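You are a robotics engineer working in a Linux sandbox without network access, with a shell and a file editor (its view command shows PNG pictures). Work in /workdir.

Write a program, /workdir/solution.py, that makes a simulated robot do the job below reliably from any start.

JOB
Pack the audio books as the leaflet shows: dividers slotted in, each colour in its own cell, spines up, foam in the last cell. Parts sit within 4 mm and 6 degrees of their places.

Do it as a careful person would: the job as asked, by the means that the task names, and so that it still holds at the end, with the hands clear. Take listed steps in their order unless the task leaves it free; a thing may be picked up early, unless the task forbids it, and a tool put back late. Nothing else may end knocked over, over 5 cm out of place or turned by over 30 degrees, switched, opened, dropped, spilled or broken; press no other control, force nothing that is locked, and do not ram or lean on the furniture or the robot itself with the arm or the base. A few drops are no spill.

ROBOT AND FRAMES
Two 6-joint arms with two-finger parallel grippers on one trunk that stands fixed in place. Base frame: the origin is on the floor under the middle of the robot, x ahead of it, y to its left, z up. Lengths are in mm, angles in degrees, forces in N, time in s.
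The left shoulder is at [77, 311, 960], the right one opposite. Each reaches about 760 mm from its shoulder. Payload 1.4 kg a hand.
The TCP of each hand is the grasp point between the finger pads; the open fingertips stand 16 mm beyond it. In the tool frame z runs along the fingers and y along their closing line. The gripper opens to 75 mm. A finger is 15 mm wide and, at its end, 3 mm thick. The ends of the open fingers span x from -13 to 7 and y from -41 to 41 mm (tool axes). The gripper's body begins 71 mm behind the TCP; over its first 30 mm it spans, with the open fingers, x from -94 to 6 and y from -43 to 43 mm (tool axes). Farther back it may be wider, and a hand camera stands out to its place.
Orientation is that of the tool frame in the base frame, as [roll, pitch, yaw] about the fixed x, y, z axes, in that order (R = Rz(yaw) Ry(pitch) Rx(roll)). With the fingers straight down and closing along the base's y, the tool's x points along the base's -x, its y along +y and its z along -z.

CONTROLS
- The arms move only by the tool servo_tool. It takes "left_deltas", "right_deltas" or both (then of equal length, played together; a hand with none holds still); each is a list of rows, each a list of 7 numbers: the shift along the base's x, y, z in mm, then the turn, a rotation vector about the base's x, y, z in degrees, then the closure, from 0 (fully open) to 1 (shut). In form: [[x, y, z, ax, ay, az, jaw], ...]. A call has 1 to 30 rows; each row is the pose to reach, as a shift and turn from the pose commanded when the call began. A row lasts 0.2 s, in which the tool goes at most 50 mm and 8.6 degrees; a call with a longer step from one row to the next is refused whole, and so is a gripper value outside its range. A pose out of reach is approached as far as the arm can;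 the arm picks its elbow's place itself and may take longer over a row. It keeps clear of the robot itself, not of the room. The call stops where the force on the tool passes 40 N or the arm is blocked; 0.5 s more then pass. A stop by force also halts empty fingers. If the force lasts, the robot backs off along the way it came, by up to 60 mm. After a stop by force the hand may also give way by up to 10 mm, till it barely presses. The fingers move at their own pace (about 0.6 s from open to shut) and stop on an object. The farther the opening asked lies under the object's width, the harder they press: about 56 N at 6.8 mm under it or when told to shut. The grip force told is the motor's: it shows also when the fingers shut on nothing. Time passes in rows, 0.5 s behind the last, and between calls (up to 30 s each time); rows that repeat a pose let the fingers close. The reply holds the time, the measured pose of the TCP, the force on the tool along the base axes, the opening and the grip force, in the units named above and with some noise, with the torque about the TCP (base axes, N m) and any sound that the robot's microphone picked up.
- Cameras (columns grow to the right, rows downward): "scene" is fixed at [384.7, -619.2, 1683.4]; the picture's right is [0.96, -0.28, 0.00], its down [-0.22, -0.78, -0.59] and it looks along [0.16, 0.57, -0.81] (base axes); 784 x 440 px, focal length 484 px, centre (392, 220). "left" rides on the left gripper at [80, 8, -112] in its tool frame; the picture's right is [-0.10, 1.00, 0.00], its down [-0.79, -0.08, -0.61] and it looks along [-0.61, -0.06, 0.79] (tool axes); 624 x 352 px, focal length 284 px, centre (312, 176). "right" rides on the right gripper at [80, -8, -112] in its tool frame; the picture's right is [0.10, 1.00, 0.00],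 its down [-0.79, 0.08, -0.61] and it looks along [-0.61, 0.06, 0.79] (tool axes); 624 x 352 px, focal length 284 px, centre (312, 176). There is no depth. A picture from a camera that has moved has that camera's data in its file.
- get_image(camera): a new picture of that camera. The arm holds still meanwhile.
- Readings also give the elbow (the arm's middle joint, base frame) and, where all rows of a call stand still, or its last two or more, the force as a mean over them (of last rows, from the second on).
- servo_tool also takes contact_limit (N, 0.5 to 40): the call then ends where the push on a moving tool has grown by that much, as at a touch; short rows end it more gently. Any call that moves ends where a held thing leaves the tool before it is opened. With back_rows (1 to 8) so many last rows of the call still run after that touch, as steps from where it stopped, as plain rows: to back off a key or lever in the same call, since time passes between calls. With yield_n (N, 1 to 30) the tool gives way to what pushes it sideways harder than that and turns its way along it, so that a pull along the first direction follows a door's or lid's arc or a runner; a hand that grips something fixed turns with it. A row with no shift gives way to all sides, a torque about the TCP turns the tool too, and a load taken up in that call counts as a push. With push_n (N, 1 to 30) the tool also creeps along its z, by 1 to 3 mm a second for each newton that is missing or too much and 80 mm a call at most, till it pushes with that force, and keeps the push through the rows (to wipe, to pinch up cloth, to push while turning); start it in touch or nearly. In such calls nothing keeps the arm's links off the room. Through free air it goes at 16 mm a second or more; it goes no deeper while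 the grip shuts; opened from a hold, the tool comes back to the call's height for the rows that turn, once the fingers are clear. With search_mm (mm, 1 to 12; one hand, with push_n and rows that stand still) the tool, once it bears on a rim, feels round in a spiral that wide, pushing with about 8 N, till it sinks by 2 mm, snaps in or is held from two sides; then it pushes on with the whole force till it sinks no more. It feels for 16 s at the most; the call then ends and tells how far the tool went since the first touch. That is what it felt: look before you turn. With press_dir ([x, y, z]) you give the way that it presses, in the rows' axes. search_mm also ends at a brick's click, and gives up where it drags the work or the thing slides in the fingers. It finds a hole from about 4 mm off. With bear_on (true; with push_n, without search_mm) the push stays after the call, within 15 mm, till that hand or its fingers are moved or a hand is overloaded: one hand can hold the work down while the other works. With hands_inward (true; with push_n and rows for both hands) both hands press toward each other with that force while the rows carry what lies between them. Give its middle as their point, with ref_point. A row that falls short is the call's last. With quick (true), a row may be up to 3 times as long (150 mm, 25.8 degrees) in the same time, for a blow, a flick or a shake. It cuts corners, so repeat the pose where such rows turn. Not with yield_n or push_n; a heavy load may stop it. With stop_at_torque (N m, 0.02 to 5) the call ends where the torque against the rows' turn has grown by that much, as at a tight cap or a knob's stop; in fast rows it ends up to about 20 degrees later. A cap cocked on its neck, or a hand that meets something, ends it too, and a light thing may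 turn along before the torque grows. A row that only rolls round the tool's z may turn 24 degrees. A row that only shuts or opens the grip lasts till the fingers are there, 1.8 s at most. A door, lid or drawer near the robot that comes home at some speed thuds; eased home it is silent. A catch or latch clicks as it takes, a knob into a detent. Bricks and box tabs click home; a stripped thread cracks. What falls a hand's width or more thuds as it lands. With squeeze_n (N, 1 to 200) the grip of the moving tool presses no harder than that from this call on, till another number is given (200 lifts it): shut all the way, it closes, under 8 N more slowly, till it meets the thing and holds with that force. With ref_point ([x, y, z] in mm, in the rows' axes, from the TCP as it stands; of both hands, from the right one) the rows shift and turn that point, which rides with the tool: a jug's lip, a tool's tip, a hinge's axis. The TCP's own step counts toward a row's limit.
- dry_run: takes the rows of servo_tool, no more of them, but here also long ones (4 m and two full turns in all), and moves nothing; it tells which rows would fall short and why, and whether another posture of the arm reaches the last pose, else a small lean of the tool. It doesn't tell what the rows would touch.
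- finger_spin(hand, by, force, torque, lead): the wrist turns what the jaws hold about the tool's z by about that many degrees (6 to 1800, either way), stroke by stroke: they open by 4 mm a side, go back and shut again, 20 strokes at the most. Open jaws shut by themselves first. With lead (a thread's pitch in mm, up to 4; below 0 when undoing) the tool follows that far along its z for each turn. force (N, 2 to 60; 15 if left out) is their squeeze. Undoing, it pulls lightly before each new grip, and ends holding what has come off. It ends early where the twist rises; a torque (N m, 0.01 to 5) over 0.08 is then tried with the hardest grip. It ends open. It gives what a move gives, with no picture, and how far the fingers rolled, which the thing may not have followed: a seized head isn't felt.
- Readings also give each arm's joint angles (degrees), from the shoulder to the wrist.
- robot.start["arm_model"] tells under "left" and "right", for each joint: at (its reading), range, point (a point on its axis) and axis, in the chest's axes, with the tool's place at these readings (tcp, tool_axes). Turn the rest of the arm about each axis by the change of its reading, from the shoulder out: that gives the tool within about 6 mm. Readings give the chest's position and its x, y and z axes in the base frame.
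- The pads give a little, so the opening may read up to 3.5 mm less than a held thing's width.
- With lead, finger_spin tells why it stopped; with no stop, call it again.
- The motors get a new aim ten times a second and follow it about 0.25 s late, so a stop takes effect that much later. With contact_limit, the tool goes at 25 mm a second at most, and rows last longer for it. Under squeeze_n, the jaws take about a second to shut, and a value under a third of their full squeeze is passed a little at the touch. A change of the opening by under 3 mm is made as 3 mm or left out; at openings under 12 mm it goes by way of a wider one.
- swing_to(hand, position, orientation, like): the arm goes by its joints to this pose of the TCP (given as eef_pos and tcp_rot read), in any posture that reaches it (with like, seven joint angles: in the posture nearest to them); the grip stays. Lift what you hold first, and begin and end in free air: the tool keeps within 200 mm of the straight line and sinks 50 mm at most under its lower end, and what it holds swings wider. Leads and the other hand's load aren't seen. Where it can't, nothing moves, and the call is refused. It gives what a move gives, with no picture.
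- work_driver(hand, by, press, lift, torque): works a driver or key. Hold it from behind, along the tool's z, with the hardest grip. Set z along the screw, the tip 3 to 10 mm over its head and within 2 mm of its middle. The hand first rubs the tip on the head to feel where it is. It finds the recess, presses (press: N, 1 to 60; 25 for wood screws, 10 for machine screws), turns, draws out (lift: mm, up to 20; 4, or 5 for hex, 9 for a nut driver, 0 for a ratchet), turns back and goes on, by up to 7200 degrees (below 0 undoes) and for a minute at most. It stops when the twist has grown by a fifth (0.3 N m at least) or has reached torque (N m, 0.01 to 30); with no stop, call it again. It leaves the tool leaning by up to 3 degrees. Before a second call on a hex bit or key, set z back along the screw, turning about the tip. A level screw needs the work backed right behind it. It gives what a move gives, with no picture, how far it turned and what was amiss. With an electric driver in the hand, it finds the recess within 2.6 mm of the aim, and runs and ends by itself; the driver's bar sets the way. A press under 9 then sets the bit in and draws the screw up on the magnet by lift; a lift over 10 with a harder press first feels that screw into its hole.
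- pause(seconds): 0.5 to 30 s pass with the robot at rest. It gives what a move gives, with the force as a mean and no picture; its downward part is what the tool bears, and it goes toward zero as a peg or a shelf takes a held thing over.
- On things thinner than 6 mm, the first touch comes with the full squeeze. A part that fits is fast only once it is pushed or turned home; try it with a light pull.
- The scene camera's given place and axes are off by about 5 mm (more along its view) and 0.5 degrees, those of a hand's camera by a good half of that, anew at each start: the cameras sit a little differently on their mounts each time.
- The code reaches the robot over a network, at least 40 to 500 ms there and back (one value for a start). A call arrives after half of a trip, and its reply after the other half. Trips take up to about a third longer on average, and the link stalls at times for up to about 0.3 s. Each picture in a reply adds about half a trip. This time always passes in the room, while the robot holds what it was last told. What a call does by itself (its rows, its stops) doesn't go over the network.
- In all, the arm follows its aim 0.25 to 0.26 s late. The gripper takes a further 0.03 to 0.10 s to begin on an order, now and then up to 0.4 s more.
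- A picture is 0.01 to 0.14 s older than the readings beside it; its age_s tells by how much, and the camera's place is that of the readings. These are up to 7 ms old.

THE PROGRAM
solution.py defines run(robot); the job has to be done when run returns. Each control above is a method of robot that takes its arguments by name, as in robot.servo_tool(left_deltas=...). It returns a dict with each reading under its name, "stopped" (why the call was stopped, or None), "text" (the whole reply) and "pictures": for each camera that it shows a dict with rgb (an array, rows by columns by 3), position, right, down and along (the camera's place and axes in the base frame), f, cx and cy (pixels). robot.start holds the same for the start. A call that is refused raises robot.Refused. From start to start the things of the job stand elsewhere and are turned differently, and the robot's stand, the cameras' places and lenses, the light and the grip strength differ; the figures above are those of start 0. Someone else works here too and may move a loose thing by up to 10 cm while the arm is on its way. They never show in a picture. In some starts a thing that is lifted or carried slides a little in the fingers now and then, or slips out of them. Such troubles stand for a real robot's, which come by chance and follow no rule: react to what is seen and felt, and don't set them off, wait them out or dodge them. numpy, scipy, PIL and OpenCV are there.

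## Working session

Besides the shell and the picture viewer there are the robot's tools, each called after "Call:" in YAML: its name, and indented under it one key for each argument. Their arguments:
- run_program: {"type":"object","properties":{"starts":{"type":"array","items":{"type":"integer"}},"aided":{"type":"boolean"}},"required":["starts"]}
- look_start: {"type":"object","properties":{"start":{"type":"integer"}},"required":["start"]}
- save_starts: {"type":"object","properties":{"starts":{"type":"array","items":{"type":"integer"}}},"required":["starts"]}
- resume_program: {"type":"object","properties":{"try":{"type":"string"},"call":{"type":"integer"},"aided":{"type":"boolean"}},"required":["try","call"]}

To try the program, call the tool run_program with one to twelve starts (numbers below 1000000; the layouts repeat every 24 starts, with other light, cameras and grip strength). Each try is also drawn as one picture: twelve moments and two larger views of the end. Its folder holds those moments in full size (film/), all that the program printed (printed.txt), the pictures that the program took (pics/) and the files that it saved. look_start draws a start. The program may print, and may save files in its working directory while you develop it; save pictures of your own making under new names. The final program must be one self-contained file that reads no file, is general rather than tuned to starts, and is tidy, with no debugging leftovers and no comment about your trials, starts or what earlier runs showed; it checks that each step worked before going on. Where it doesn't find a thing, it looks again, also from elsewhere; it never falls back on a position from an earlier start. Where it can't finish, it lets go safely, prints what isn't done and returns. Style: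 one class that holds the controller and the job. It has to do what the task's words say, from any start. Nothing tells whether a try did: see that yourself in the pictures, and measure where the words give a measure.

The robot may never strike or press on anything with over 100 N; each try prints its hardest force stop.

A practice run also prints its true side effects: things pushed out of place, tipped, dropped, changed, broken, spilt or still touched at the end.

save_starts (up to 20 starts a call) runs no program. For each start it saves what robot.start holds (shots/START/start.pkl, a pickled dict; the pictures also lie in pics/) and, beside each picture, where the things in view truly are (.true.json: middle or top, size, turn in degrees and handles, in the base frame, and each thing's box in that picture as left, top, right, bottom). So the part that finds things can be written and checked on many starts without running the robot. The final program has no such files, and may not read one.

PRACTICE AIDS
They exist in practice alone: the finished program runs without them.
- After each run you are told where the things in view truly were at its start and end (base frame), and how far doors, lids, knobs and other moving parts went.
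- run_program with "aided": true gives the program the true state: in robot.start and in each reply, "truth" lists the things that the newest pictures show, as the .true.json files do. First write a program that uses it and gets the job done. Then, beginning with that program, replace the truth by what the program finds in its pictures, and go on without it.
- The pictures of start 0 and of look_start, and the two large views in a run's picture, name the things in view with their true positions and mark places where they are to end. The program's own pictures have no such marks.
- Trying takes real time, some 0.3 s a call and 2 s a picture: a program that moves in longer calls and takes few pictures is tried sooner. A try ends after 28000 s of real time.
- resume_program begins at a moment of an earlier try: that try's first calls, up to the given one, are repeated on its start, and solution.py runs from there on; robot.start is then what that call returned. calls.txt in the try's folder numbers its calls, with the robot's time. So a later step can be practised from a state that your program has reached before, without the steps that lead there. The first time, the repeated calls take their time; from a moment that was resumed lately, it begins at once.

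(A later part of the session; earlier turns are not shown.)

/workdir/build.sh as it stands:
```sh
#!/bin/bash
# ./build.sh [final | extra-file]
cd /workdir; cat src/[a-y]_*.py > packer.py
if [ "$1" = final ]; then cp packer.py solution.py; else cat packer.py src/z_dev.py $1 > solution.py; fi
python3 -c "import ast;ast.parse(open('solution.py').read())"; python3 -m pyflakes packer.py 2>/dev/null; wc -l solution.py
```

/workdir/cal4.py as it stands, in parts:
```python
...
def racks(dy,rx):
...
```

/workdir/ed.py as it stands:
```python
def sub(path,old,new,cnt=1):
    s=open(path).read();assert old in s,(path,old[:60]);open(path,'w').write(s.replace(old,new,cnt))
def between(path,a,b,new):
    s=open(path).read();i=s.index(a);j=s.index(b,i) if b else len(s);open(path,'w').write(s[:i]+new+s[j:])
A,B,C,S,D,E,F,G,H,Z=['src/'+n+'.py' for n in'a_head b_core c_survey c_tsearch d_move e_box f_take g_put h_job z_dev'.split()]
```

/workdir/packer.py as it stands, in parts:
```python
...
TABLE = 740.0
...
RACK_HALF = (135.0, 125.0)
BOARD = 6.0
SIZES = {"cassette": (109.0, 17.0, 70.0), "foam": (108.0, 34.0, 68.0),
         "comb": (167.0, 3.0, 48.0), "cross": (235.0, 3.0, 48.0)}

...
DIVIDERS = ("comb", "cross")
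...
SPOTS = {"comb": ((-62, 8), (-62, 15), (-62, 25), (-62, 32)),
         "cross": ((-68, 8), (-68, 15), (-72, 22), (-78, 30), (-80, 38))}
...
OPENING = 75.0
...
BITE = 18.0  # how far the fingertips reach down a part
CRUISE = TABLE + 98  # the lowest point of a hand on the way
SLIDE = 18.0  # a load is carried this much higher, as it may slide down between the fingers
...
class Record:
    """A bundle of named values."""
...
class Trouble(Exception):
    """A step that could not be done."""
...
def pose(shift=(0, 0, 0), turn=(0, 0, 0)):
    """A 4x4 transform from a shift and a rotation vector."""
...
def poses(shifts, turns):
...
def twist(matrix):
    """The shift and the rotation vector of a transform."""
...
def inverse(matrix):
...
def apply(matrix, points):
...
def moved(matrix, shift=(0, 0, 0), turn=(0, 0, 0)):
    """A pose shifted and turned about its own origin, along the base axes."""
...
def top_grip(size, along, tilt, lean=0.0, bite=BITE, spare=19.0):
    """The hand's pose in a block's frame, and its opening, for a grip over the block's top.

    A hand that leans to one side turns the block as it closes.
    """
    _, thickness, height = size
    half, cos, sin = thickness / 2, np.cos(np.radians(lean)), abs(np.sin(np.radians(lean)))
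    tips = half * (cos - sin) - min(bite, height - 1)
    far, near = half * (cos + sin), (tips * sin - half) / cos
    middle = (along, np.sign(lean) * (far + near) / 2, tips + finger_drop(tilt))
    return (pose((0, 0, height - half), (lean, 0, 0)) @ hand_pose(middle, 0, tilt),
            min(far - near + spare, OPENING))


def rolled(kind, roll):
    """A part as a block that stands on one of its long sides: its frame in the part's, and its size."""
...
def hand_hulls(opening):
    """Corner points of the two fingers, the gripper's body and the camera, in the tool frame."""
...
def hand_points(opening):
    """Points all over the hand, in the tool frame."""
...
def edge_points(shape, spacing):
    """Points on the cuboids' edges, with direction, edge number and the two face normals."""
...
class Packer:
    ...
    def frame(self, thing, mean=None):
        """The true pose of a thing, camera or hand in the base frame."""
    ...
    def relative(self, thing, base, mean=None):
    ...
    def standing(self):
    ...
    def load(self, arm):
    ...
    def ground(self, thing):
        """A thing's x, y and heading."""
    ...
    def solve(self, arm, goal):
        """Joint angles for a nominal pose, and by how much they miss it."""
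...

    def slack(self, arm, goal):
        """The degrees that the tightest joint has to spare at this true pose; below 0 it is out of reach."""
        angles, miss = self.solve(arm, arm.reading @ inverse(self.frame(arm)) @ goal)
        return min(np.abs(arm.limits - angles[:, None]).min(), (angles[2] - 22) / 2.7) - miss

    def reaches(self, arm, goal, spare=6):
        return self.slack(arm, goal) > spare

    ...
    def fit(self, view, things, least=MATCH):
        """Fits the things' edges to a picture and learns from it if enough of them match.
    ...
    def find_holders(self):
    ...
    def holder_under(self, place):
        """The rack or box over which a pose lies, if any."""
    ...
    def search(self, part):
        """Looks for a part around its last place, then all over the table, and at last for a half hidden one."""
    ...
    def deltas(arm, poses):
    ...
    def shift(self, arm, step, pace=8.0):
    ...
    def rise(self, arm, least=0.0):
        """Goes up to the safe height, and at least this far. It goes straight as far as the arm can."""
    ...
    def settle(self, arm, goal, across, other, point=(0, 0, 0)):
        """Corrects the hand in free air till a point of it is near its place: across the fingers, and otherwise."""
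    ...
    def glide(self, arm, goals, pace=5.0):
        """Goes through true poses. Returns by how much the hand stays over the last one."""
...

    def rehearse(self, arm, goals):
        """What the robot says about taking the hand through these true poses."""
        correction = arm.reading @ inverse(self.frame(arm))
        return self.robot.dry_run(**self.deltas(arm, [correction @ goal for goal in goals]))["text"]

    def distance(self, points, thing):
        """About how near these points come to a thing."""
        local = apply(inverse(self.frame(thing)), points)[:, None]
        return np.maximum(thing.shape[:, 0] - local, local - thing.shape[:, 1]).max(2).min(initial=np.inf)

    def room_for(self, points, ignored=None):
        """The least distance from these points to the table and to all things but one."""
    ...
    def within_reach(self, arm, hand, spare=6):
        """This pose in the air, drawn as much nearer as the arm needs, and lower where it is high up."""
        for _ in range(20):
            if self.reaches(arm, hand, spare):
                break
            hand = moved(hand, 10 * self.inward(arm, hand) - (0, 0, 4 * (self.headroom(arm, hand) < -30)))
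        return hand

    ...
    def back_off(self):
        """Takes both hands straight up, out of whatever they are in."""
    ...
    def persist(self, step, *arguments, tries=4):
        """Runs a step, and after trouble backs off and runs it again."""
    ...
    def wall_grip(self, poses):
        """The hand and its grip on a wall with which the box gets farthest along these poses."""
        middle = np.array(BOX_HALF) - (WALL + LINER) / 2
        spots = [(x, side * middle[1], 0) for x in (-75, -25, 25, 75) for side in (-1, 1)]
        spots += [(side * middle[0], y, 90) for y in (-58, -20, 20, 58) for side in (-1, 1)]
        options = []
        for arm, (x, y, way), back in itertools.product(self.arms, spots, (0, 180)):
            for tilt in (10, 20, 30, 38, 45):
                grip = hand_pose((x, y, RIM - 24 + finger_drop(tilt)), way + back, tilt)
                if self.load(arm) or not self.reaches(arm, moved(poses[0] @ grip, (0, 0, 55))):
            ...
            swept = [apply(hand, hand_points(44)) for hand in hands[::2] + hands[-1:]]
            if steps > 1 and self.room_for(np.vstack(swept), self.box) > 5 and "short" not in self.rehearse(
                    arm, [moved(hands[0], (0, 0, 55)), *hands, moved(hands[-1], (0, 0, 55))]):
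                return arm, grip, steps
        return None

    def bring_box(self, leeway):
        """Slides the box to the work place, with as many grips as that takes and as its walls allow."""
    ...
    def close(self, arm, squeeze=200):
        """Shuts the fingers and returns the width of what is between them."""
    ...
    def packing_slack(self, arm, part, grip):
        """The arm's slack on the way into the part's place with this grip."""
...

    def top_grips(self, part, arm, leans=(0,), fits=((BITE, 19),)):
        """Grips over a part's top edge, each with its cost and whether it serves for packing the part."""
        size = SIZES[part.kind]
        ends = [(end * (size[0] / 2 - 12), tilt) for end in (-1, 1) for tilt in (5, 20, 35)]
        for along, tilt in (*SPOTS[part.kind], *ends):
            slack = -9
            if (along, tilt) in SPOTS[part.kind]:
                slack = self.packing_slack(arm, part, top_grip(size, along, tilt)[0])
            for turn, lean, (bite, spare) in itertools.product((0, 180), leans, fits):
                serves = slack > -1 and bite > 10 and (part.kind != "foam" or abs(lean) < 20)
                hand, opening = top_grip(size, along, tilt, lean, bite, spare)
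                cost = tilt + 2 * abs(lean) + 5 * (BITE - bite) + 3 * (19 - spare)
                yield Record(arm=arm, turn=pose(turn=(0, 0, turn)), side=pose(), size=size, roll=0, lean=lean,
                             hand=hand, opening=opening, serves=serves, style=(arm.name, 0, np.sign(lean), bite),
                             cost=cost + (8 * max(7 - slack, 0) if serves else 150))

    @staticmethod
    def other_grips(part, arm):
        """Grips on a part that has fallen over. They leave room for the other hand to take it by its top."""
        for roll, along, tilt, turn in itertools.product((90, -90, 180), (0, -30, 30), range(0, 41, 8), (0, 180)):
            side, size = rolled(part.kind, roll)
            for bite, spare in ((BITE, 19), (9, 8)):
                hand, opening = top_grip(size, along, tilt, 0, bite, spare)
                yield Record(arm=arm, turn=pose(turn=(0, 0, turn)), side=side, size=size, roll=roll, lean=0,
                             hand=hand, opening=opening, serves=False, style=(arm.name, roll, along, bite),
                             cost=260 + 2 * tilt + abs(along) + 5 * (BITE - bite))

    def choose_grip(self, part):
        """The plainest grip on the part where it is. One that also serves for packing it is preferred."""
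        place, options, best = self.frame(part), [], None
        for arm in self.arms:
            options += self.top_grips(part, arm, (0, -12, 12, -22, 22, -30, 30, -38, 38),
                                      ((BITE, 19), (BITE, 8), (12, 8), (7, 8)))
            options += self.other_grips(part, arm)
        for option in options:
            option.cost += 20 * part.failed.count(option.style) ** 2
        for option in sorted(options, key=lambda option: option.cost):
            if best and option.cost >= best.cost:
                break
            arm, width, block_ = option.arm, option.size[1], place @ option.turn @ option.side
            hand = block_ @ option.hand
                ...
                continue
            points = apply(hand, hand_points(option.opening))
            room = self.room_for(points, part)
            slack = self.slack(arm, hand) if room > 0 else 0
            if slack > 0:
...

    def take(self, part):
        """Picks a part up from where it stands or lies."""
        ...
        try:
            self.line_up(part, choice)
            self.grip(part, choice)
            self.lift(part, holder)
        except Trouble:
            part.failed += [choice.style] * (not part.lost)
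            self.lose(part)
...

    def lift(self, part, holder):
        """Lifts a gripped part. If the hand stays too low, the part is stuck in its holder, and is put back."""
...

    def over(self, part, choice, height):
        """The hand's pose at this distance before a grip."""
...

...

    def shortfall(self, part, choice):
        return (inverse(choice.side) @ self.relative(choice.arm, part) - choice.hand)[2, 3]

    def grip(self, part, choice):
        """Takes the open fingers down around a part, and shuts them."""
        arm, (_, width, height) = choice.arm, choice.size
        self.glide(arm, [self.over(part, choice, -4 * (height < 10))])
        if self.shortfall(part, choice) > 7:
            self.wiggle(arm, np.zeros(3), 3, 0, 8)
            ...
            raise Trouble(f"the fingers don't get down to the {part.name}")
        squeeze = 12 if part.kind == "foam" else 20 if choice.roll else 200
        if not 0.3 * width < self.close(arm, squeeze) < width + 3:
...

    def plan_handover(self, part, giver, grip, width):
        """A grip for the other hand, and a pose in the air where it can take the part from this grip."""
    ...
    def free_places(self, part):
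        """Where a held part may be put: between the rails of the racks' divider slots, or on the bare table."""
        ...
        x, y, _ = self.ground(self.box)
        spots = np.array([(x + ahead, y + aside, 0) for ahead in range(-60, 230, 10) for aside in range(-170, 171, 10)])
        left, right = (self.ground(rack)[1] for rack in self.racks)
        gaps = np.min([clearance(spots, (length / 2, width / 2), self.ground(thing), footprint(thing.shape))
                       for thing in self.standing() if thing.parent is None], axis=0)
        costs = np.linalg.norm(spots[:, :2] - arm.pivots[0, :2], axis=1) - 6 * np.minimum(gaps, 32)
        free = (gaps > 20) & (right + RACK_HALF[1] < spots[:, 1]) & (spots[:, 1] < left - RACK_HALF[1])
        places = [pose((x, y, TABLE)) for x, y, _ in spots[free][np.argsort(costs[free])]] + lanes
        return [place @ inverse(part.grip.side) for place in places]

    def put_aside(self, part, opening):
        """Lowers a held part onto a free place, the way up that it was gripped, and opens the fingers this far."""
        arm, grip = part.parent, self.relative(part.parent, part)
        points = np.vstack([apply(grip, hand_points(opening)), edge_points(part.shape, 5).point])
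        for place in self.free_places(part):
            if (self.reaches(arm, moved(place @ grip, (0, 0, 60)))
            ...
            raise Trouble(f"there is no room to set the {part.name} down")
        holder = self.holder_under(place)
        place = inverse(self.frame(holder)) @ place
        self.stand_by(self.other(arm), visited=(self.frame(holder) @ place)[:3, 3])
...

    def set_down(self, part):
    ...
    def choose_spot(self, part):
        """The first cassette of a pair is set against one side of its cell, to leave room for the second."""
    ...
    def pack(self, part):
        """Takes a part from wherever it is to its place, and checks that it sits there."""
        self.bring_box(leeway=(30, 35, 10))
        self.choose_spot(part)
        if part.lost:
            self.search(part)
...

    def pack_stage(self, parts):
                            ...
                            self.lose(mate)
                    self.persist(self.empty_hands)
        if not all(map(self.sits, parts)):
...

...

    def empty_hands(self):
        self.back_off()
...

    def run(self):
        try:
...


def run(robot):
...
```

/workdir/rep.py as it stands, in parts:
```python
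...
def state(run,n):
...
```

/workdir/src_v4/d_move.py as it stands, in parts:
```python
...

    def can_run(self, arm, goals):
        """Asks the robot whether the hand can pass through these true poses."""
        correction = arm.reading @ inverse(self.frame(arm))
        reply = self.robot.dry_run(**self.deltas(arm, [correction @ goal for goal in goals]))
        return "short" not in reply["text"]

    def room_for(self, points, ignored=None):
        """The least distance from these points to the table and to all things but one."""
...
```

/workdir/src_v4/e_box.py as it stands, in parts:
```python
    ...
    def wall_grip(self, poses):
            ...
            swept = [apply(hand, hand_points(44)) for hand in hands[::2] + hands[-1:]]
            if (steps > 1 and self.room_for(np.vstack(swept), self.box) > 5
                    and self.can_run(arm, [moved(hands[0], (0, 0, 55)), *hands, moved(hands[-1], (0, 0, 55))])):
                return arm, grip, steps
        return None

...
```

```bash
cd /workdir; cat > t23.py <<'E'
from rep import *
import re
out,arms=pickle.load(open('runs/032_start227/body.pkl','rb'))
rows={}
for name,y,z,az,tilt,goals,t in out:
    m=re.search(r"\(row (\d+): the arm would meet the robot's body; short by ([\d.]+)",t)
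    s='   -    '
    if m:
        h=moved(goals[int(m[1])-1],(float(m[2]),0,0))
        pts=apply(h,np.vstack(hand_hulls(75)));p=pts[pts[:,0].argmin()]
        s=f'{h[0,3]:.0f}/{p[0]:.0f}'.ljust(8)
    elif 'short' not in t: s='   ok   '
    rows.setdefault((name,y,z),[]).append(s)
print('            ((0,0),(0,20),(0,42),(-45,25),(-90,20),(45,25),(-150,15))')
for k,v in rows.items(): print(k[0][0],str(k[1]).rjust(5),k[2],' '.join(v))
E
python3 t23.py
```

```text
            ((0,0),(0,20),(0,42),(-45,25),(-90,20),(45,25),(-150,15))
l  -150 760    -        -     321/158  266/150     -        -        -    
l  -150 800    -        -     322/159  251/135     -        -        -    
l  -150 840    -        -     301/138  209/93      -        -        -    
l  -150 900    -        -        ok       -        -        -        -    
l  -150 980    -        -        -        -        -        -        -    
l     0 760 171/71   302/163  322/159  266/150  227/164  280/164  260/166 
l     0 800 171/71   191/52   324/161  254/138  227/164  255/139  236/142 
l     0 840 171/71   178/39   299/136  209/93   213/150  209/93   208/114 
l     0 900    -        ok       ok       ok       ok       -        ok   
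l     0 980    -        ok       ok       ok       ok       -        -    
l   150 760 171/71   303/164  322/159  266/150  227/164  280/164     -    
l   150 800 171/71   191/52   323/160  254/138  227/164  255/139     -    
l   150 840 171/71   177/38   295/132  209/93   213/150  209/93      -    
l   150 900    ok       ok       ok    209/93      ok       ok       -    
l   150 980    ok       ok       ok       ok       ok       -        -    
l   300 760 206/106  304/165  321/158  266/150  227/164  280/164     -    
l   300 800 218/118  242/103  323/160  254/138  227/164  255/139     -    
l   300 840 229/129  254/115  297/134  209/93   213/150  209/93      -    
l   300 900 213/113  260/121  285/122  191/75   193/130  191/75      -    
l   300 980    ok    155/16   260/97   145/29      -        ok       -    
l   450 760 171/71   198/59   223/60   231/115     -     280/164     -    
l   450 800 171/71   192/53   223/60   231/115     -     255/139     -    
l   450 840 171/71   177/38   189/26   209/93      -     181/65      -    
l   450 900    ok       ok       ok       ok       -     209/93      -    
l   450 980    ok       ok       ok       -        -        ok       -    
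r     0 800 171/71   191/52   322/159  252/136  227/164  255/139  236/142 
r     0 900    -        ok       ok       ok       ok       -        ok   
r   300 800 218/118  242/103  323/160  254/138  227/164  255/139     -    
r   300 900 213/113  260/121  285/122  191/75   193/130  189/73      -    
```

```bash
cd /workdir; grep -v '^      fit' runs/031_start226/log.txt | grep -B5 -A1 'left the\|the held thing' | cut -c1-210 | head -20; grep -v '^      fit' runs/031_start229/log.txt | grep -A14 -m1 "no room" | cut -c1-150 | tail -9
```

```text
GRIP cross divider left at=[ 0.   0.  17.8] tilt=40 lean=0 roll=-90 open=67 serves=False cost=340 #107
      try [-2.5  0.9 -0.4 -0.3 -0.8 -0.1] [-0.3 -0.1 -1.7 -0.7  0.2 -0.3]
      try [-1.6  0.2  0.5 -0.1 -0.2  0.2] [-1.3 -0.1 -1.9 -0.7  0.7 -0.4]
   closed 47.0
   glide [ -5.9 313.2 220.3] [183.2 213.3 122.8] #115
   !! call 118 320.4 heard: thud | stopped in row 4 (left hand): the held thing left the tool; the commanded pose is now the measured one [[554.1, 203.9, 909.1]]
Trying again: the cross divider slipped out of the fingers
--
FOUND True 993 cross divider [ 539.1 -133.9  788.6  -88.1   12.8   23.7] m=0.87
GRIP cross divider right at=[ 0.   0.  17.8] tilt=40 lean=0 roll=90 open=67 serves=False cost=340 #223
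      try [ 1.3 -1.1  0.6 -0.2  0.   0.2] [ 2.3 -0.6  4.2 -0.  -0.9 -0.1]
   closed 47.2
   glide [ -26.1 -177.2  215.6] [ 188.6 -156.2  122.3] #230
   !! call 234 653.7 heard: thud, thud | stopped in row 25 (right hand): the held thing left the tool; the commanded pose is now the measured one [[337.7, 30.2, 963.2]]
Trying again: the left hand ran into something
GRIP white cassette right at=[ 0.   0.  68.5] tilt=5 lean=0 roll=0 open=36 serves=True cost=5 #136
GRIP cross divider none
GRIP white cassette right at=[ 0.   0.  68.5] tilt=5 lean=0 roll=0 open=36 serves=True cost=5 #136
      try [-18.9   2.3 -38.8  -0.9  -4.7   0.1] [ 0.5 -0.9  4.7  0.1 -0.5 -0.5]
      try [-18.2   4.1 -36.8  -0.9  -4.5  -0.1] [-7.5 -2.1 -7.5 -0.6  1.5 -0.5]
      try [-18.9   2.2 -36.7  -0.6  -4.6   0.1] [-7.5 -4.6 -7.5 -1.2  1.5 -0.5]
      try [-19.1   2.9 -36.5  -0.7  -4.7  -0. ] [-7.5 -5.8 -7.5 -1.5  1.5 -0.5]
      try [-19.5   1.3 -36.6  -0.6  -4.8   0.1] [-7.5 -7.4 -7.5 -1.5  1.5 -0.6]
      try [-19.4   1.7 -36.7  -0.7  -5.1   0.1] [-7.5 -7.5 -7.5 -1.5  1.5 -0.6]
```

```bash
cd /workdir; export OMP_NUM_THREADS=1 OPENBLAS_NUM_THREADS=1; ./build.sh; grep -n -B9 -m1 "no room" runs/031_start229/log.txt | cut -c1-130; head -12 rep.py | cut -c1-220
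```

```text
2211 solution.py
154-GRIP yellow cassette right at=[-5.   0.  69.1] tilt=12 lean=0 roll=0 open=36 serves=True cost=12 #128
155-GRIP cross divider none
156-GRIP cross divider none
157-GRIP yellow cassette right at=[-5.   0.  69.1] tilt=12 lean=0 roll=0 open=36 serves=True cost=12 #128
158-      fit 101 view 43 right rackx10 m=0.70 z=2.6
159-      try [ 3.2  2.4  7.2 -0.1  0.9 -0.8] [0. 0. 0. 0. 0. 0.]
160-      try [ 1.2  0.5 -0.2 -0.   0.3 -0.3] [ 0.2 -0.8  4.7  0.  -0.5 -0.4]
161-   closed 16.3
162-   glide [  51.  -249.4  120.8] [ 160.  -249.6  119.9] #136
163:Trying again: there is no room to set the yellow cassette down
from offl import *
import types,gzip,os
g={};exec(compile(open('packer.py').read(),'packer','exec'),g);globals().update(g)
m=types.ModuleType('packer_rec');sys.modules['packer_rec']=m;m.Record=Record
def state(run,n):
    d=run if os.path.isdir(str(run)) else sorted(glob.glob(f'runs/*_start{run}'))[-1]
    st,v,things,a,k=pickle.load(gzip.open(f'{d}/fit{n:03d}.pkl'));P=Packer.__new__(Packer);P.__dict__.update(st)
    im=cv2.imread(f'{d}/view{v.id:03d}.png',-1);v.rgb=im[...,2::-1].astype(np.float32);v.hidden=im[...,3]<255;prepared(v)
    return P,v,things,a,k
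def mont(ims,cols=2,w=780,out='v/m.png'):
    ims=[cv2.resize(i,(w,int(w*0.563)),interpolation=cv2.INTER_AREA) for i in ims]
    while len(ims)%cols: ims.append(ims[0]*0)
```

```bash
cd /workdir; export OMP_NUM_THREADS=1 OPENBLAS_NUM_THREADS=1; cat > t24.py <<'E'
from rep import *
P,v,things,a,k=state('runs/031_start229',101)
for p in P.parts: p.failed=[]
part=[p for p in P.parts if p.colour=='yellow' and p.parent is P.racks[1]][0]
c=P.choose_grip(part);arm=c.arm;part.grip=c;grip=c.hand;part.parent=arm;part.place=inverse(grip)
points=np.vstack([apply(grip,hand_points(37)),edge_points(part.shape,5).point])
print(P.ground(P.box),[P.ground(r) for r in P.racks],P.ground(P.foam))
F=P.free_places(part);print(len(F))
for place in F[:8]+F[-6:]: print(place[:3,3].round(),round(P.slack(arm,moved(place@grip,(0,0,60))),1),round(P.room_for(apply(place,points)+(0,0,5)),1))
E
python3 t24.py
```

```text
[452.45   9.93   0.16] [array([497.38, 370.3 ,  -0.37]), array([ 493.02, -221.68,   -0.49])] [562.99 263.21  -0.82]
237
[392. 140. 740.] -16.8 5.0
[392. 150. 740.] -8.7 5.0
[402. 140. 740.] -7.7 5.0
[402. 150. 740.] -15.9 5.0
[392. 160. 740.] -17.2 5.0
[412. 140. 740.] -36.3 5.0
[412. 150. 740.] -23.6 5.0
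[402. 160. 740.] -23.9 5.0
[443. 458. 746.] -286.7 5.0
[498. 457. 746.] -315.2 5.0
[553. 457. 746.] -289.1 5.0
[ 437. -308.  746.] 29.6 1.2
[ 492. -309.  746.] 23.0 1.2
[ 547. -309.  746.] 14.1 1.4
```

```bash
cd /workdir; export OMP_NUM_THREADS=1 OPENBLAS_NUM_THREADS=1
python3 - <<'E'
from ed import *
sub(A,'''BOARD = 6.0
''','''BOARD = 6.0
PLINTH = (165.0, 858.0)  # the front and the top of the robot's body, with a margin
''')
sub(A,"    tips = half * (cos - sin) - min(bite, height - 1)\n","    tips = half * (cos - sin) - bite\n")
between(B,'    def slack(self, arm, goal):','    def reaches(','''    def joint_slack(self, arm, goal):
        """The degrees that the tightest joint has to spare at this true pose; below 0 it is out of reach."""
        angles, miss = self.solve(arm, arm.reading @ inverse(self.frame(arm)) @ goal)
        return min(np.abs(arm.limits - angles[:, None]).min(), (angles[2] - 22) / 2.7) - miss

    def slack(self, arm, goal):
        """The joints' slack, or less where the hand comes near the robot's body."""
        points = apply(goal, np.vstack(hand_hulls(OPENING)))
        return min(self.joint_slack(arm, goal), np.max(points[:, ::2] - PLINTH, axis=1).min() / 2)

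''')
sub(D,"            if self.reaches(arm, hand, spare):\n","            if self.joint_slack(arm, hand) > spare:\n")
between(D,'    def rehearse(','    def distance(','''    def can_run(self, arm, goals):
        """Asks the robot whether the hand can pass through these true poses."""
        correction = arm.reading @ inverse(self.frame(arm))
        reply = self.robot.dry_run(**self.deltas(arm, [correction @ goal for goal in goals]))
        return "short" not in reply["text"]

''')
sub(E,'''            if steps > 1 and self.room_for(np.vstack(swept), self.box) > 5 and "short" not in self.rehearse(
                    arm, [moved(hands[0], (0, 0, 55)), *hands, moved(hands[-1], (0, 0, 55))]):
''','''            if (steps > 1 and self.room_for(np.vstack(swept), self.box) > 5
                    and self.can_run(arm, [moved(hands[0], (0, 0, 55)), *hands, moved(hands[-1], (0, 0, 55))])):
''')
between(F,'    def top_grips(','    def take(self, part):','''    def top_grips(self, part, arm, leans=(0,), fits=((BITE, 19),)):
        """Grips over a part's top edge, each with its cost and whether it serves for packing the part."""
        size = SIZES[part.kind]
        ends = [(end * (size[0] / 2 - 12), tilt) for end in (-1, 1) for tilt in (5, 20, 35)]
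        for along, tilt in (*SPOTS[part.kind], *ends):
            slack = -9
            if (along, tilt) in SPOTS[part.kind]:
                slack = self.packing_slack(arm, part, top_grip(size, along, tilt)[0])
            for turn, lean, (bite, spare) in itertools.product((0, 180), leans, fits):
                serves = slack > -1 and bite > 10 and abs(lean) < (20 if part.kind == "foam" else STEEP)
                hand, opening = top_grip(size, along, tilt, lean, bite, spare)
                cost = tilt + 2 * abs(lean) + 5 * (BITE - bite) + 3 * (19 - spare)
                yield Record(arm=arm, turn=pose(turn=(0, 0, turn)), side=pose(), size=size, roll=0, lean=lean,
                             bite=bite, hand=hand, opening=opening, serves=serves,
                             cost=cost + (8 * max(7 - slack, 0) if serves else 150))

    @staticmethod
    def other_grips(part, arm):
        """Grips on a part that has fallen over. They leave room for the other hand to take it by its top."""
        alongs, fits = (0, -30, 30), ((16, 19), (9, 8))
        if part.kind in DIVIDERS:
            alongs, fits = (0, -30, 30, -55, 55), ((14, 19), (14, 8), (8, 8), (2, 19), (2, 8))
        for roll, along, tilt, turn in itertools.product((90, -90, 180), alongs, range(0, 41, 8), (0, 180)):
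            side, size = rolled(part.kind, roll)
            for bite, spare in fits:
                hand, opening = top_grip(size, along, tilt, 0, bite, spare)
                yield Record(arm=arm, turn=pose(turn=(0, 0, turn)), side=side, size=size, roll=roll, lean=0,
                             bite=bite, hand=hand, opening=opening, serves=False,
                             cost=280 + (2 + 4 * (bite < 8)) * tilt + abs(along) + 5 * (BITE - bite) - spare)

    def choose_grip(self, part):
        """The plainest grip on the part where it is. One that also serves for packing it is preferred."""
        place, options, best = self.frame(part), [], None
        leans = (12, 22, 30, 38, 50, 60) if part.kind in DIVIDERS else (12, 22, 30, 38)
        for arm in self.arms:
            options += self.top_grips(part, arm, (0, *leans, *np.negative(leans)),
                                      ((BITE, 19), (BITE, 8), (12, 8), (7, 8)))
            options += self.other_grips(part, arm)
        for option in options:
            option.style = option.arm.name, option.roll, np.sign(option.lean), option.bite
            option.cost += 20 * part.failed.count(option.style) ** 2
        for option in sorted(options, key=lambda option: option.cost):
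            if best and option.cost >= best.cost:
                break
            arm, width, block_ = option.arm, option.size[1], place @ option.turn @ option.side
            hand = block_ @ option.hand
            if hand[2, 2] > -0.4 or block_[2, 2] < 0.25:
                continue
            points = apply(hand, hand_points(option.opening))
            room = self.room_for(points, part)
            slack = self.slack(arm, hand) if room > 0 else 0
            if slack > 0:
                slack = min(slack, self.slack(arm, moved(hand, (0, 0, 90))) + 2)
                room = min(room, *(self.room_for(points + way, part) for way in self.approach(option, block_, (20, 55))),
                           *(self.room_for(apply(hand, hand_points(gap)), part) + 1
                             for gap in np.arange(min(width, option.opening - 8), option.opening, 8)))
            option.cost += 8 * max(7 - slack, 0) + 10 * max(2.5 - room, 0)
            if (min(slack, room) > 0 and (not best or option.cost < best.cost)
                    and (not option.roll or self.plan_handover(part, arm, option.side @ option.hand, width))):
                best = option
        return best

''')
sub(F,'''self.room_for(points + way, part) for way in self.approach(option, block_, (20, 55))),''','''self.room_for(apply(self.over(part, option, up, option.turn), shape), part)
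                                   for up in (20, 55)),''')
sub(F,'''            points = apply(hand, hand_points(option.opening))
            room = self.room_for(points, part)
''','''            shape = hand_points(option.opening)
            room = self.room_for(apply(hand, shape), part)
''')
between(F,'    def over(self','    def shortfall(','''    def over(self, part, choice, distance, turn=np.eye(4)):
        """The hand's pose at this distance before a grip. A steeply leaning hand comes along its fingers."""
        slant = np.radians(choice.lean) * (abs(choice.lean) > STEEP)
        way = distance * np.array([0, -np.sin(slant), np.cos(slant)])
        return self.frame(part) @ turn @ choice.side @ pose(way) @ choice.hand

    def line_up(self, part, choice):
        """Brings the open fingers exactly in front of a part that has just been measured."""
        across = np.clip((choice.opening - choice.size[1]) / 7, 0.7, 1.8)
        self.settle(choice.arm, self.over(part, choice, max(choice.bite, min(BITE, choice.size[2])) + 7), across, 3)

''')
sub(F,'''        arm, (_, width, height) = choice.arm, choice.size
        self.glide(arm, [self.over(part, choice, -4 * (height < 10))])
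''','''        arm, width = choice.arm, choice.size[1]
        self.glide(arm, [self.over(part, choice, -4 * (choice.bite < 5))])
''')
sub(F,'''        squeeze = 12 if''','''        if abs(choice.lean) > STEEP:
            # The fingers pinch the raised edge of a divider that has nearly fallen over, and right it as they rise.
            self.close(arm, 10)
            self.shift(arm, (0, 0, 40), pace=4)
            part.place = moved(part.place, (0, 0, 40))
        squeeze = 12 if''')
sub(A,'''CRUISE = ''','''STEEP = 45  # fingers that lean more than this against a part can't shut on its faces at once
CRUISE = ''')
sub(F,'''        try:
            self.line_up(part, choice)
            self.grip(part, choice)
            self.lift(part, holder)
''','''        choice.source = self.frame(part)
        try:
            self.line_up(part, choice)
            self.grip(part, choice)
            self.lift(part, holder)
''')
sub(F,"bite=bite, hand=hand, opening=opening, serves=serves,","bite=bite, hand=hand, opening=opening, serves=serves, source=None,")
sub(F,"bite=bite, hand=hand, opening=opening, serves=False,","bite=bite, hand=hand, opening=opening, serves=False, source=None,")
sub(F,'''        spots = np.array([(x + ahead, y + aside, 0) for ahead in range(-60, 230, 10) for aside in range(-170, 171, 10)])
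''','''        spots = np.array([(x + ahead, y + aside, -arm.side * yaw) for ahead in range(-60, 230, 10)
                          for aside in range(-170, 171, 10) for yaw in (0, 30, 60)])
''')
sub(F,'''- 6 * np.minimum(gaps, 32)
''','''- 6 * np.minimum(gaps, 32)
        costs += 3 * np.abs(spots[:, 2])
''')
sub(F,'''[pose((x, y, TABLE)) for x, y, _ in spots[free]''','''[pose((x, y, TABLE), (0, 0, yaw)) for x, y, yaw in spots[free]''')
between(F,'''        for place in self.free_places(part):''','''        holder = self.holder_under(place)
        place = inverse''','''        place = next((place for place in self.free_places(part)
                      if self.room_for(apply(place, points) + (0, 0, 5)) > 1
                      and min(self.slack(arm, moved(place @ grip, (0, 0, up))) for up in (0, 60)) > 6),
                     part.grip.source)
        if place is None:
            raise Trouble(f"there is no room to set the {part.name} down")
''')
sub(F,'''"""Lowers a held part onto a free place, the way up that it was gripped, and opens the fingers this far."""''','''"""Lowers a held part onto a free place, or else back to where it was, and opens the fingers this far."""''')
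sub(H,'''        self.bring_box(leeway=(30, 35, 10))
        self.choose_spot(part)
''','''        self.empty_hands(keep=part)
        self.bring_box(leeway=(30, 35, 10))
        self.choose_spot(part)
''')
between(H,'    def empty_hands(','    def run(self)','''    def empty_hands(self, keep=None):
        for arm in self.arms:
            if self.load(arm) not in (None, keep):
                self.find_holders()
                self.set_down(self.load(arm))

    def clear_hands(self):
        self.back_off()
        self.empty_hands()

''')
sub(H,"self.persist(self.empty_hands)","self.persist(self.clear_hands)",2)
E
./build.sh; cat > t24.py <<'E'
from rep import *
def opt(r): return 'none' if r is None else f'{r.arm.name} at={r.hand[:3,3].round()} tilt={np.degrees(np.arcsin(r.hand[0,2])):.0f} lean={r.lean} roll={r.roll} bite={r.bite} open={r.opening:.0f} serves={r.serves} cost={r.cost:.0f}'
import re
for d in sorted(glob.glob('runs/03[01]_start*')):
    L=open(d+'/log.txt').read().split('\n');last=None;drop=0
    for i,l in enumerate(L):
        if l.startswith('DROP'): drop=1
        if l.startswith('FOUND True') and drop:
            drop=0;n=int(L[i-1].split()[1]);P,v,things,a,k=state(d,n);P.fit(v,things)
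            for p in P.parts: p.failed=[]
            p=things[0];t=time.time();print(d[-3:],p.colour,twist(P.frame(p)).round(),opt(P.choose_grip(p)),f'{time.time()-t:.0f}s')
E
python3 t24.py
```

```text
2236 solution.py
218 cross [ 500. -276.  775.   23.   -1.   -0.] right at=[-68.   0.  47.] tilt=15 lean=0 roll=0 bite=18.0 open=22 serves=True cost=15 0s
218 cross [ 509. -193.  819.  -90.    1.   -0.] right at=[-30.   0.  17.] tilt=0 lean=0 roll=90 bite=2 open=67 serves=False cost=377 2s
218 cross [451.  18. 750.  -1.  -0.   0.] none 22s
221 cross [731. 221. 741.  41. -42. -83.] left at=[-68.   0.  47.] tilt=8 lean=0 roll=0 bite=18.0 open=22 serves=True cost=8 0s
221 cross [ 489. -243.  760.   86.    0.   -0.] none 3s
221 cross [ 473. -281.  747.  -35.   -1.    2.] right at=[-68.  -3.  45.] tilt=8 lean=22 roll=0 bite=18.0 open=19 serves=True cost=101 2s
222 cross [441. 329. 762. -20.  -0.   0.] left at=[106.   0.  47.] tilt=20 lean=0 roll=0 bite=18.0 open=22 serves=False cost=170 2s
222 cross [ 414. -296.  746.  -10.   -0.    1.] right at=[106.   0.  47.] tilt=5 lean=0 roll=0 bite=18.0 open=22 serves=False cost=167 3s
222 red [480. 320. 816.   0.   0.   2.] left at=[-5.  0. 69.] tilt=12 lean=0 roll=0 bite=18.0 open=36 serves=True cost=12 0s
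222 yellow [ 495. -127.  745.  -27.    0.   -1.] left at=[42.  0. 80.] tilt=35 lean=0 roll=0 bite=7 open=25 serves=False cost=282 8s
222 white [489. 154. 749. -43.  -5.   8.] left at=[42.  0. 69.] tilt=5 lean=0 roll=0 bite=18.0 open=36 serves=False cost=173 3s
222 green [379. 126. 752. -77.  22. -33.] right at=[ 0.  0. 18.] tilt=8 lean=0 roll=-90 bite=16 open=75 serves=False cost=287 2s
222 green [ 444. -158.  746.   -1.    0.    1.] right at=[ 0.  0. 69.] tilt=5 lean=0 roll=0 bite=18.0 open=36 serves=True cost=5 0s
222 orange [ 498. -101.  740.    0.   -0.   -1.] right at=[ 0. -2. 72.] tilt=5 lean=12 roll=0 bite=12 open=28 serves=True cost=108 2s
222 purple [315. 191. 740.  -0.  -0.  -3.] left at=[ 0.  0. 69.] tilt=5 lean=0 roll=0 bite=18.0 open=36 serves=True cost=5 0s
223 comb [476. 427. 753.   5.  -0.  -0.] none 9s
223 cross [495. 465. 763.  62.   2.   4.] left at=[-106.    7.   31.] tilt=5 lean=-60 roll=0 bite=18.0 open=56 serves=False cost=275 4s
223 cross [844. 116. 741. -49. -43.  77.] none 18s
224 comb [403. 370. 749.  15.   0.  -0.] none 9s
224 blue [308. 200. 750.  90.  -2.  -0.] none 1s
224 cross [418. 375. 750.  25.   0.   0.] left at=[-68.   2.  46.] tilt=8 lean=-12 roll=0 bite=18.0 open=26 serves=True cost=32 0s
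224 cross [406.  41. 801. -14.   0.   1.] left at=[-68.   0.  47.] tilt=8 lean=0 roll=0 bite=18.0 open=22 serves=True cost=8 0s
225 comb [489. 387. 748.  27.  -1.   0.] none 11s
225 cross [498. 303. 819.  90.  -0.   0.] left at=[-30.   0.  17.] tilt=0 lean=0 roll=-90 bite=2 open=67 serves=False cost=382 2s
225 cross [713. -55. 756.  47. -28. -77.] right at=[-68.   0.  47.] tilt=8 lean=0 roll=0 bite=18.0 open=22 serves=True cost=8 0s
226 cross [530. 303. 796.  82.   3. -37.] left at=[-55.   0.  12.] tilt=40 lean=0 roll=-90 bite=8 open=56 serves=False cost=470 4s
226 cross [ 545. -137.  790.  -87.   13.   25.] none 3s
227 cross [433. 355. 818.  88. -20. -19.] left at=[ 0.  0. 17.] tilt=0 lean=0 roll=-90 bite=2 open=67 serves=False cost=350 1s
227 purple [400. 232. 749.  90.  -0.   0.] left at=[ 0.  0. 17.] tilt=0 lean=0 roll=-90 bite=16 open=75 serves=False cost=283 1s
228 comb [430. 345. 817.  88. -15. -15.] left at=[55.  0.  5.] tilt=0 lean=0 roll=-90 bite=14 open=56 serves=False cost=350 2s
228 cross [ 412. -218.  818.  -88.  -20.   20.] right at=[ 0.  0. 17.] tilt=0 lean=0 roll=90 bite=2 open=67 serves=False cost=348 1s
229 cross [ 498. -256.  747.   60.   -0.   -0.] right at=[106.   6.  38.] tilt=20 lean=-50 roll=0 bite=18.0 open=34 serves=False cost=303 6s
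230 cross [ 455. -165.  784.   43.   26.   10.] right at=[-78.   0.  47.] tilt=30 lean=0 roll=0 bite=18.0 open=22 serves=True cost=30 0s
230 green [390. 393. 770.  91.  -1.  -0.] left at=[ 0.  0. 17.] tilt=0 lean=0 roll=-90 bite=16 open=75 serves=False cost=288 1s
230 orange [ 486. -145.  745.   -0.    0.   -0.] right at=[-5.  0. 69.] tilt=12 lean=0 roll=0 bite=18.0 open=36 serves=True cost=12 0s
230 foam [661. 249. 757.  88. -24. -25.] left at=[ 0.  0. 35.] tilt=32 lean=0 roll=-90 bite=16 open=75 serves=False cost=335 2s
231 cross [493. 472. 747.  59.   0.   0.] left at=[-106.    9.   44.] tilt=20 lean=-50 roll=0 bite=12 open=27 serves=False cost=335 7s
```

```bash
cd /workdir; export OMP_NUM_THREADS=1 OPENBLAS_NUM_THREADS=1; cat > t25.py <<'E'
from rep import *
for d in ('runs/030_start223','runs/030_start224'):
    L=open(d+'/log.txt').read().split('\n');i=next(i for i,l in enumerate(L) if l.startswith('FOUND True'))
    P,v,things,a,k=state(d,int(L[i-1].split()[1]));P.fit(v,things);p=things[0]
    for q in P.parts: q.failed=[]
    print(twist(P.relative(p,P.racks[0])).round())
    for o in list(P.top_grips(p,P.arms[0],(0,-22),((7,8),))):
        if o.turn[0,0]<0: continue
        hand=P.frame(p)@o.turn@o.hand;pts=apply(hand,hand_points(o.opening))
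        D={t.name:P.distance(pts,t) for t in P.standing() if t is not p};m=min(D,key=D.get)
        if o.lean==0: print(o.hand[:3,3].round(),o.lean,m,round(D[m],1),round(P.slack(P.arms[0],hand)),end=' | ')
    print()
E
python3 t25.py
```

```text
[-10.  38.  13.   5.  -0.  -1.]
[-62.   0.  58.] 0 left rack 32.9 30 | [-62.   0.  58.] 0 left rack 32.9 33 | [-62.   0.  58.] 0 left rack 32.9 37 | [-62.   0.  58.] 0 left rack 32.9 40 | [-72.   0.  58.] 0 left rack 32.9 29 | [-72.   0.  58.] 0 left rack 32.9 36 | [-72.   0.  58.] 0 left rack 32.9 40 | [72.  0. 58.] 0 left rack 33.0 3 | [72.  0. 58.] 0 left rack 33.0 19 | [72.  0. 58.] 0 left rack 33.1 28 | 
[12. 47.  9. 15.  0. -0.]
[-62.   0.  58.] 0 left rack 27.1 29 | [-62.   0.  58.] 0 left rack 27.1 23 | [-62.   0.  58.] 0 left rack 27.1 15 | [-62.   0.  58.] 0 left rack 27.1 11 | [-72.   0.  58.] 0 left rack 27.2 29 | [-72.   0.  58.] 0 left rack 27.1 16 | [-72.   0.  58.] 0 left rack 27.1 4 | [72.  0. 58.] 0 left rack 26.2 23 | [72.  0. 58.] 0 left rack 26.1 31 | [72.  0. 58.] 0 left rack 26.1 37 | 
```

```bash
cd /workdir; sed "s/^SHARE=.*/SHARE={'comb':0.4,'cross':0.5,'cassette':0.0,'foam':0}/; s/^    P.run()/    P.persist(P.survey);P.persist(P.read_label,tries=6)\n    try:\n        for parts in P.stages()[:2]: P.pack_stage(parts)\n        print('dividers packed')\n    except Trouble as t: print('Stopping',t)/" ex6.py > ex10.py; ./build.sh ex10.py
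```

```text
2256 solution.py
```

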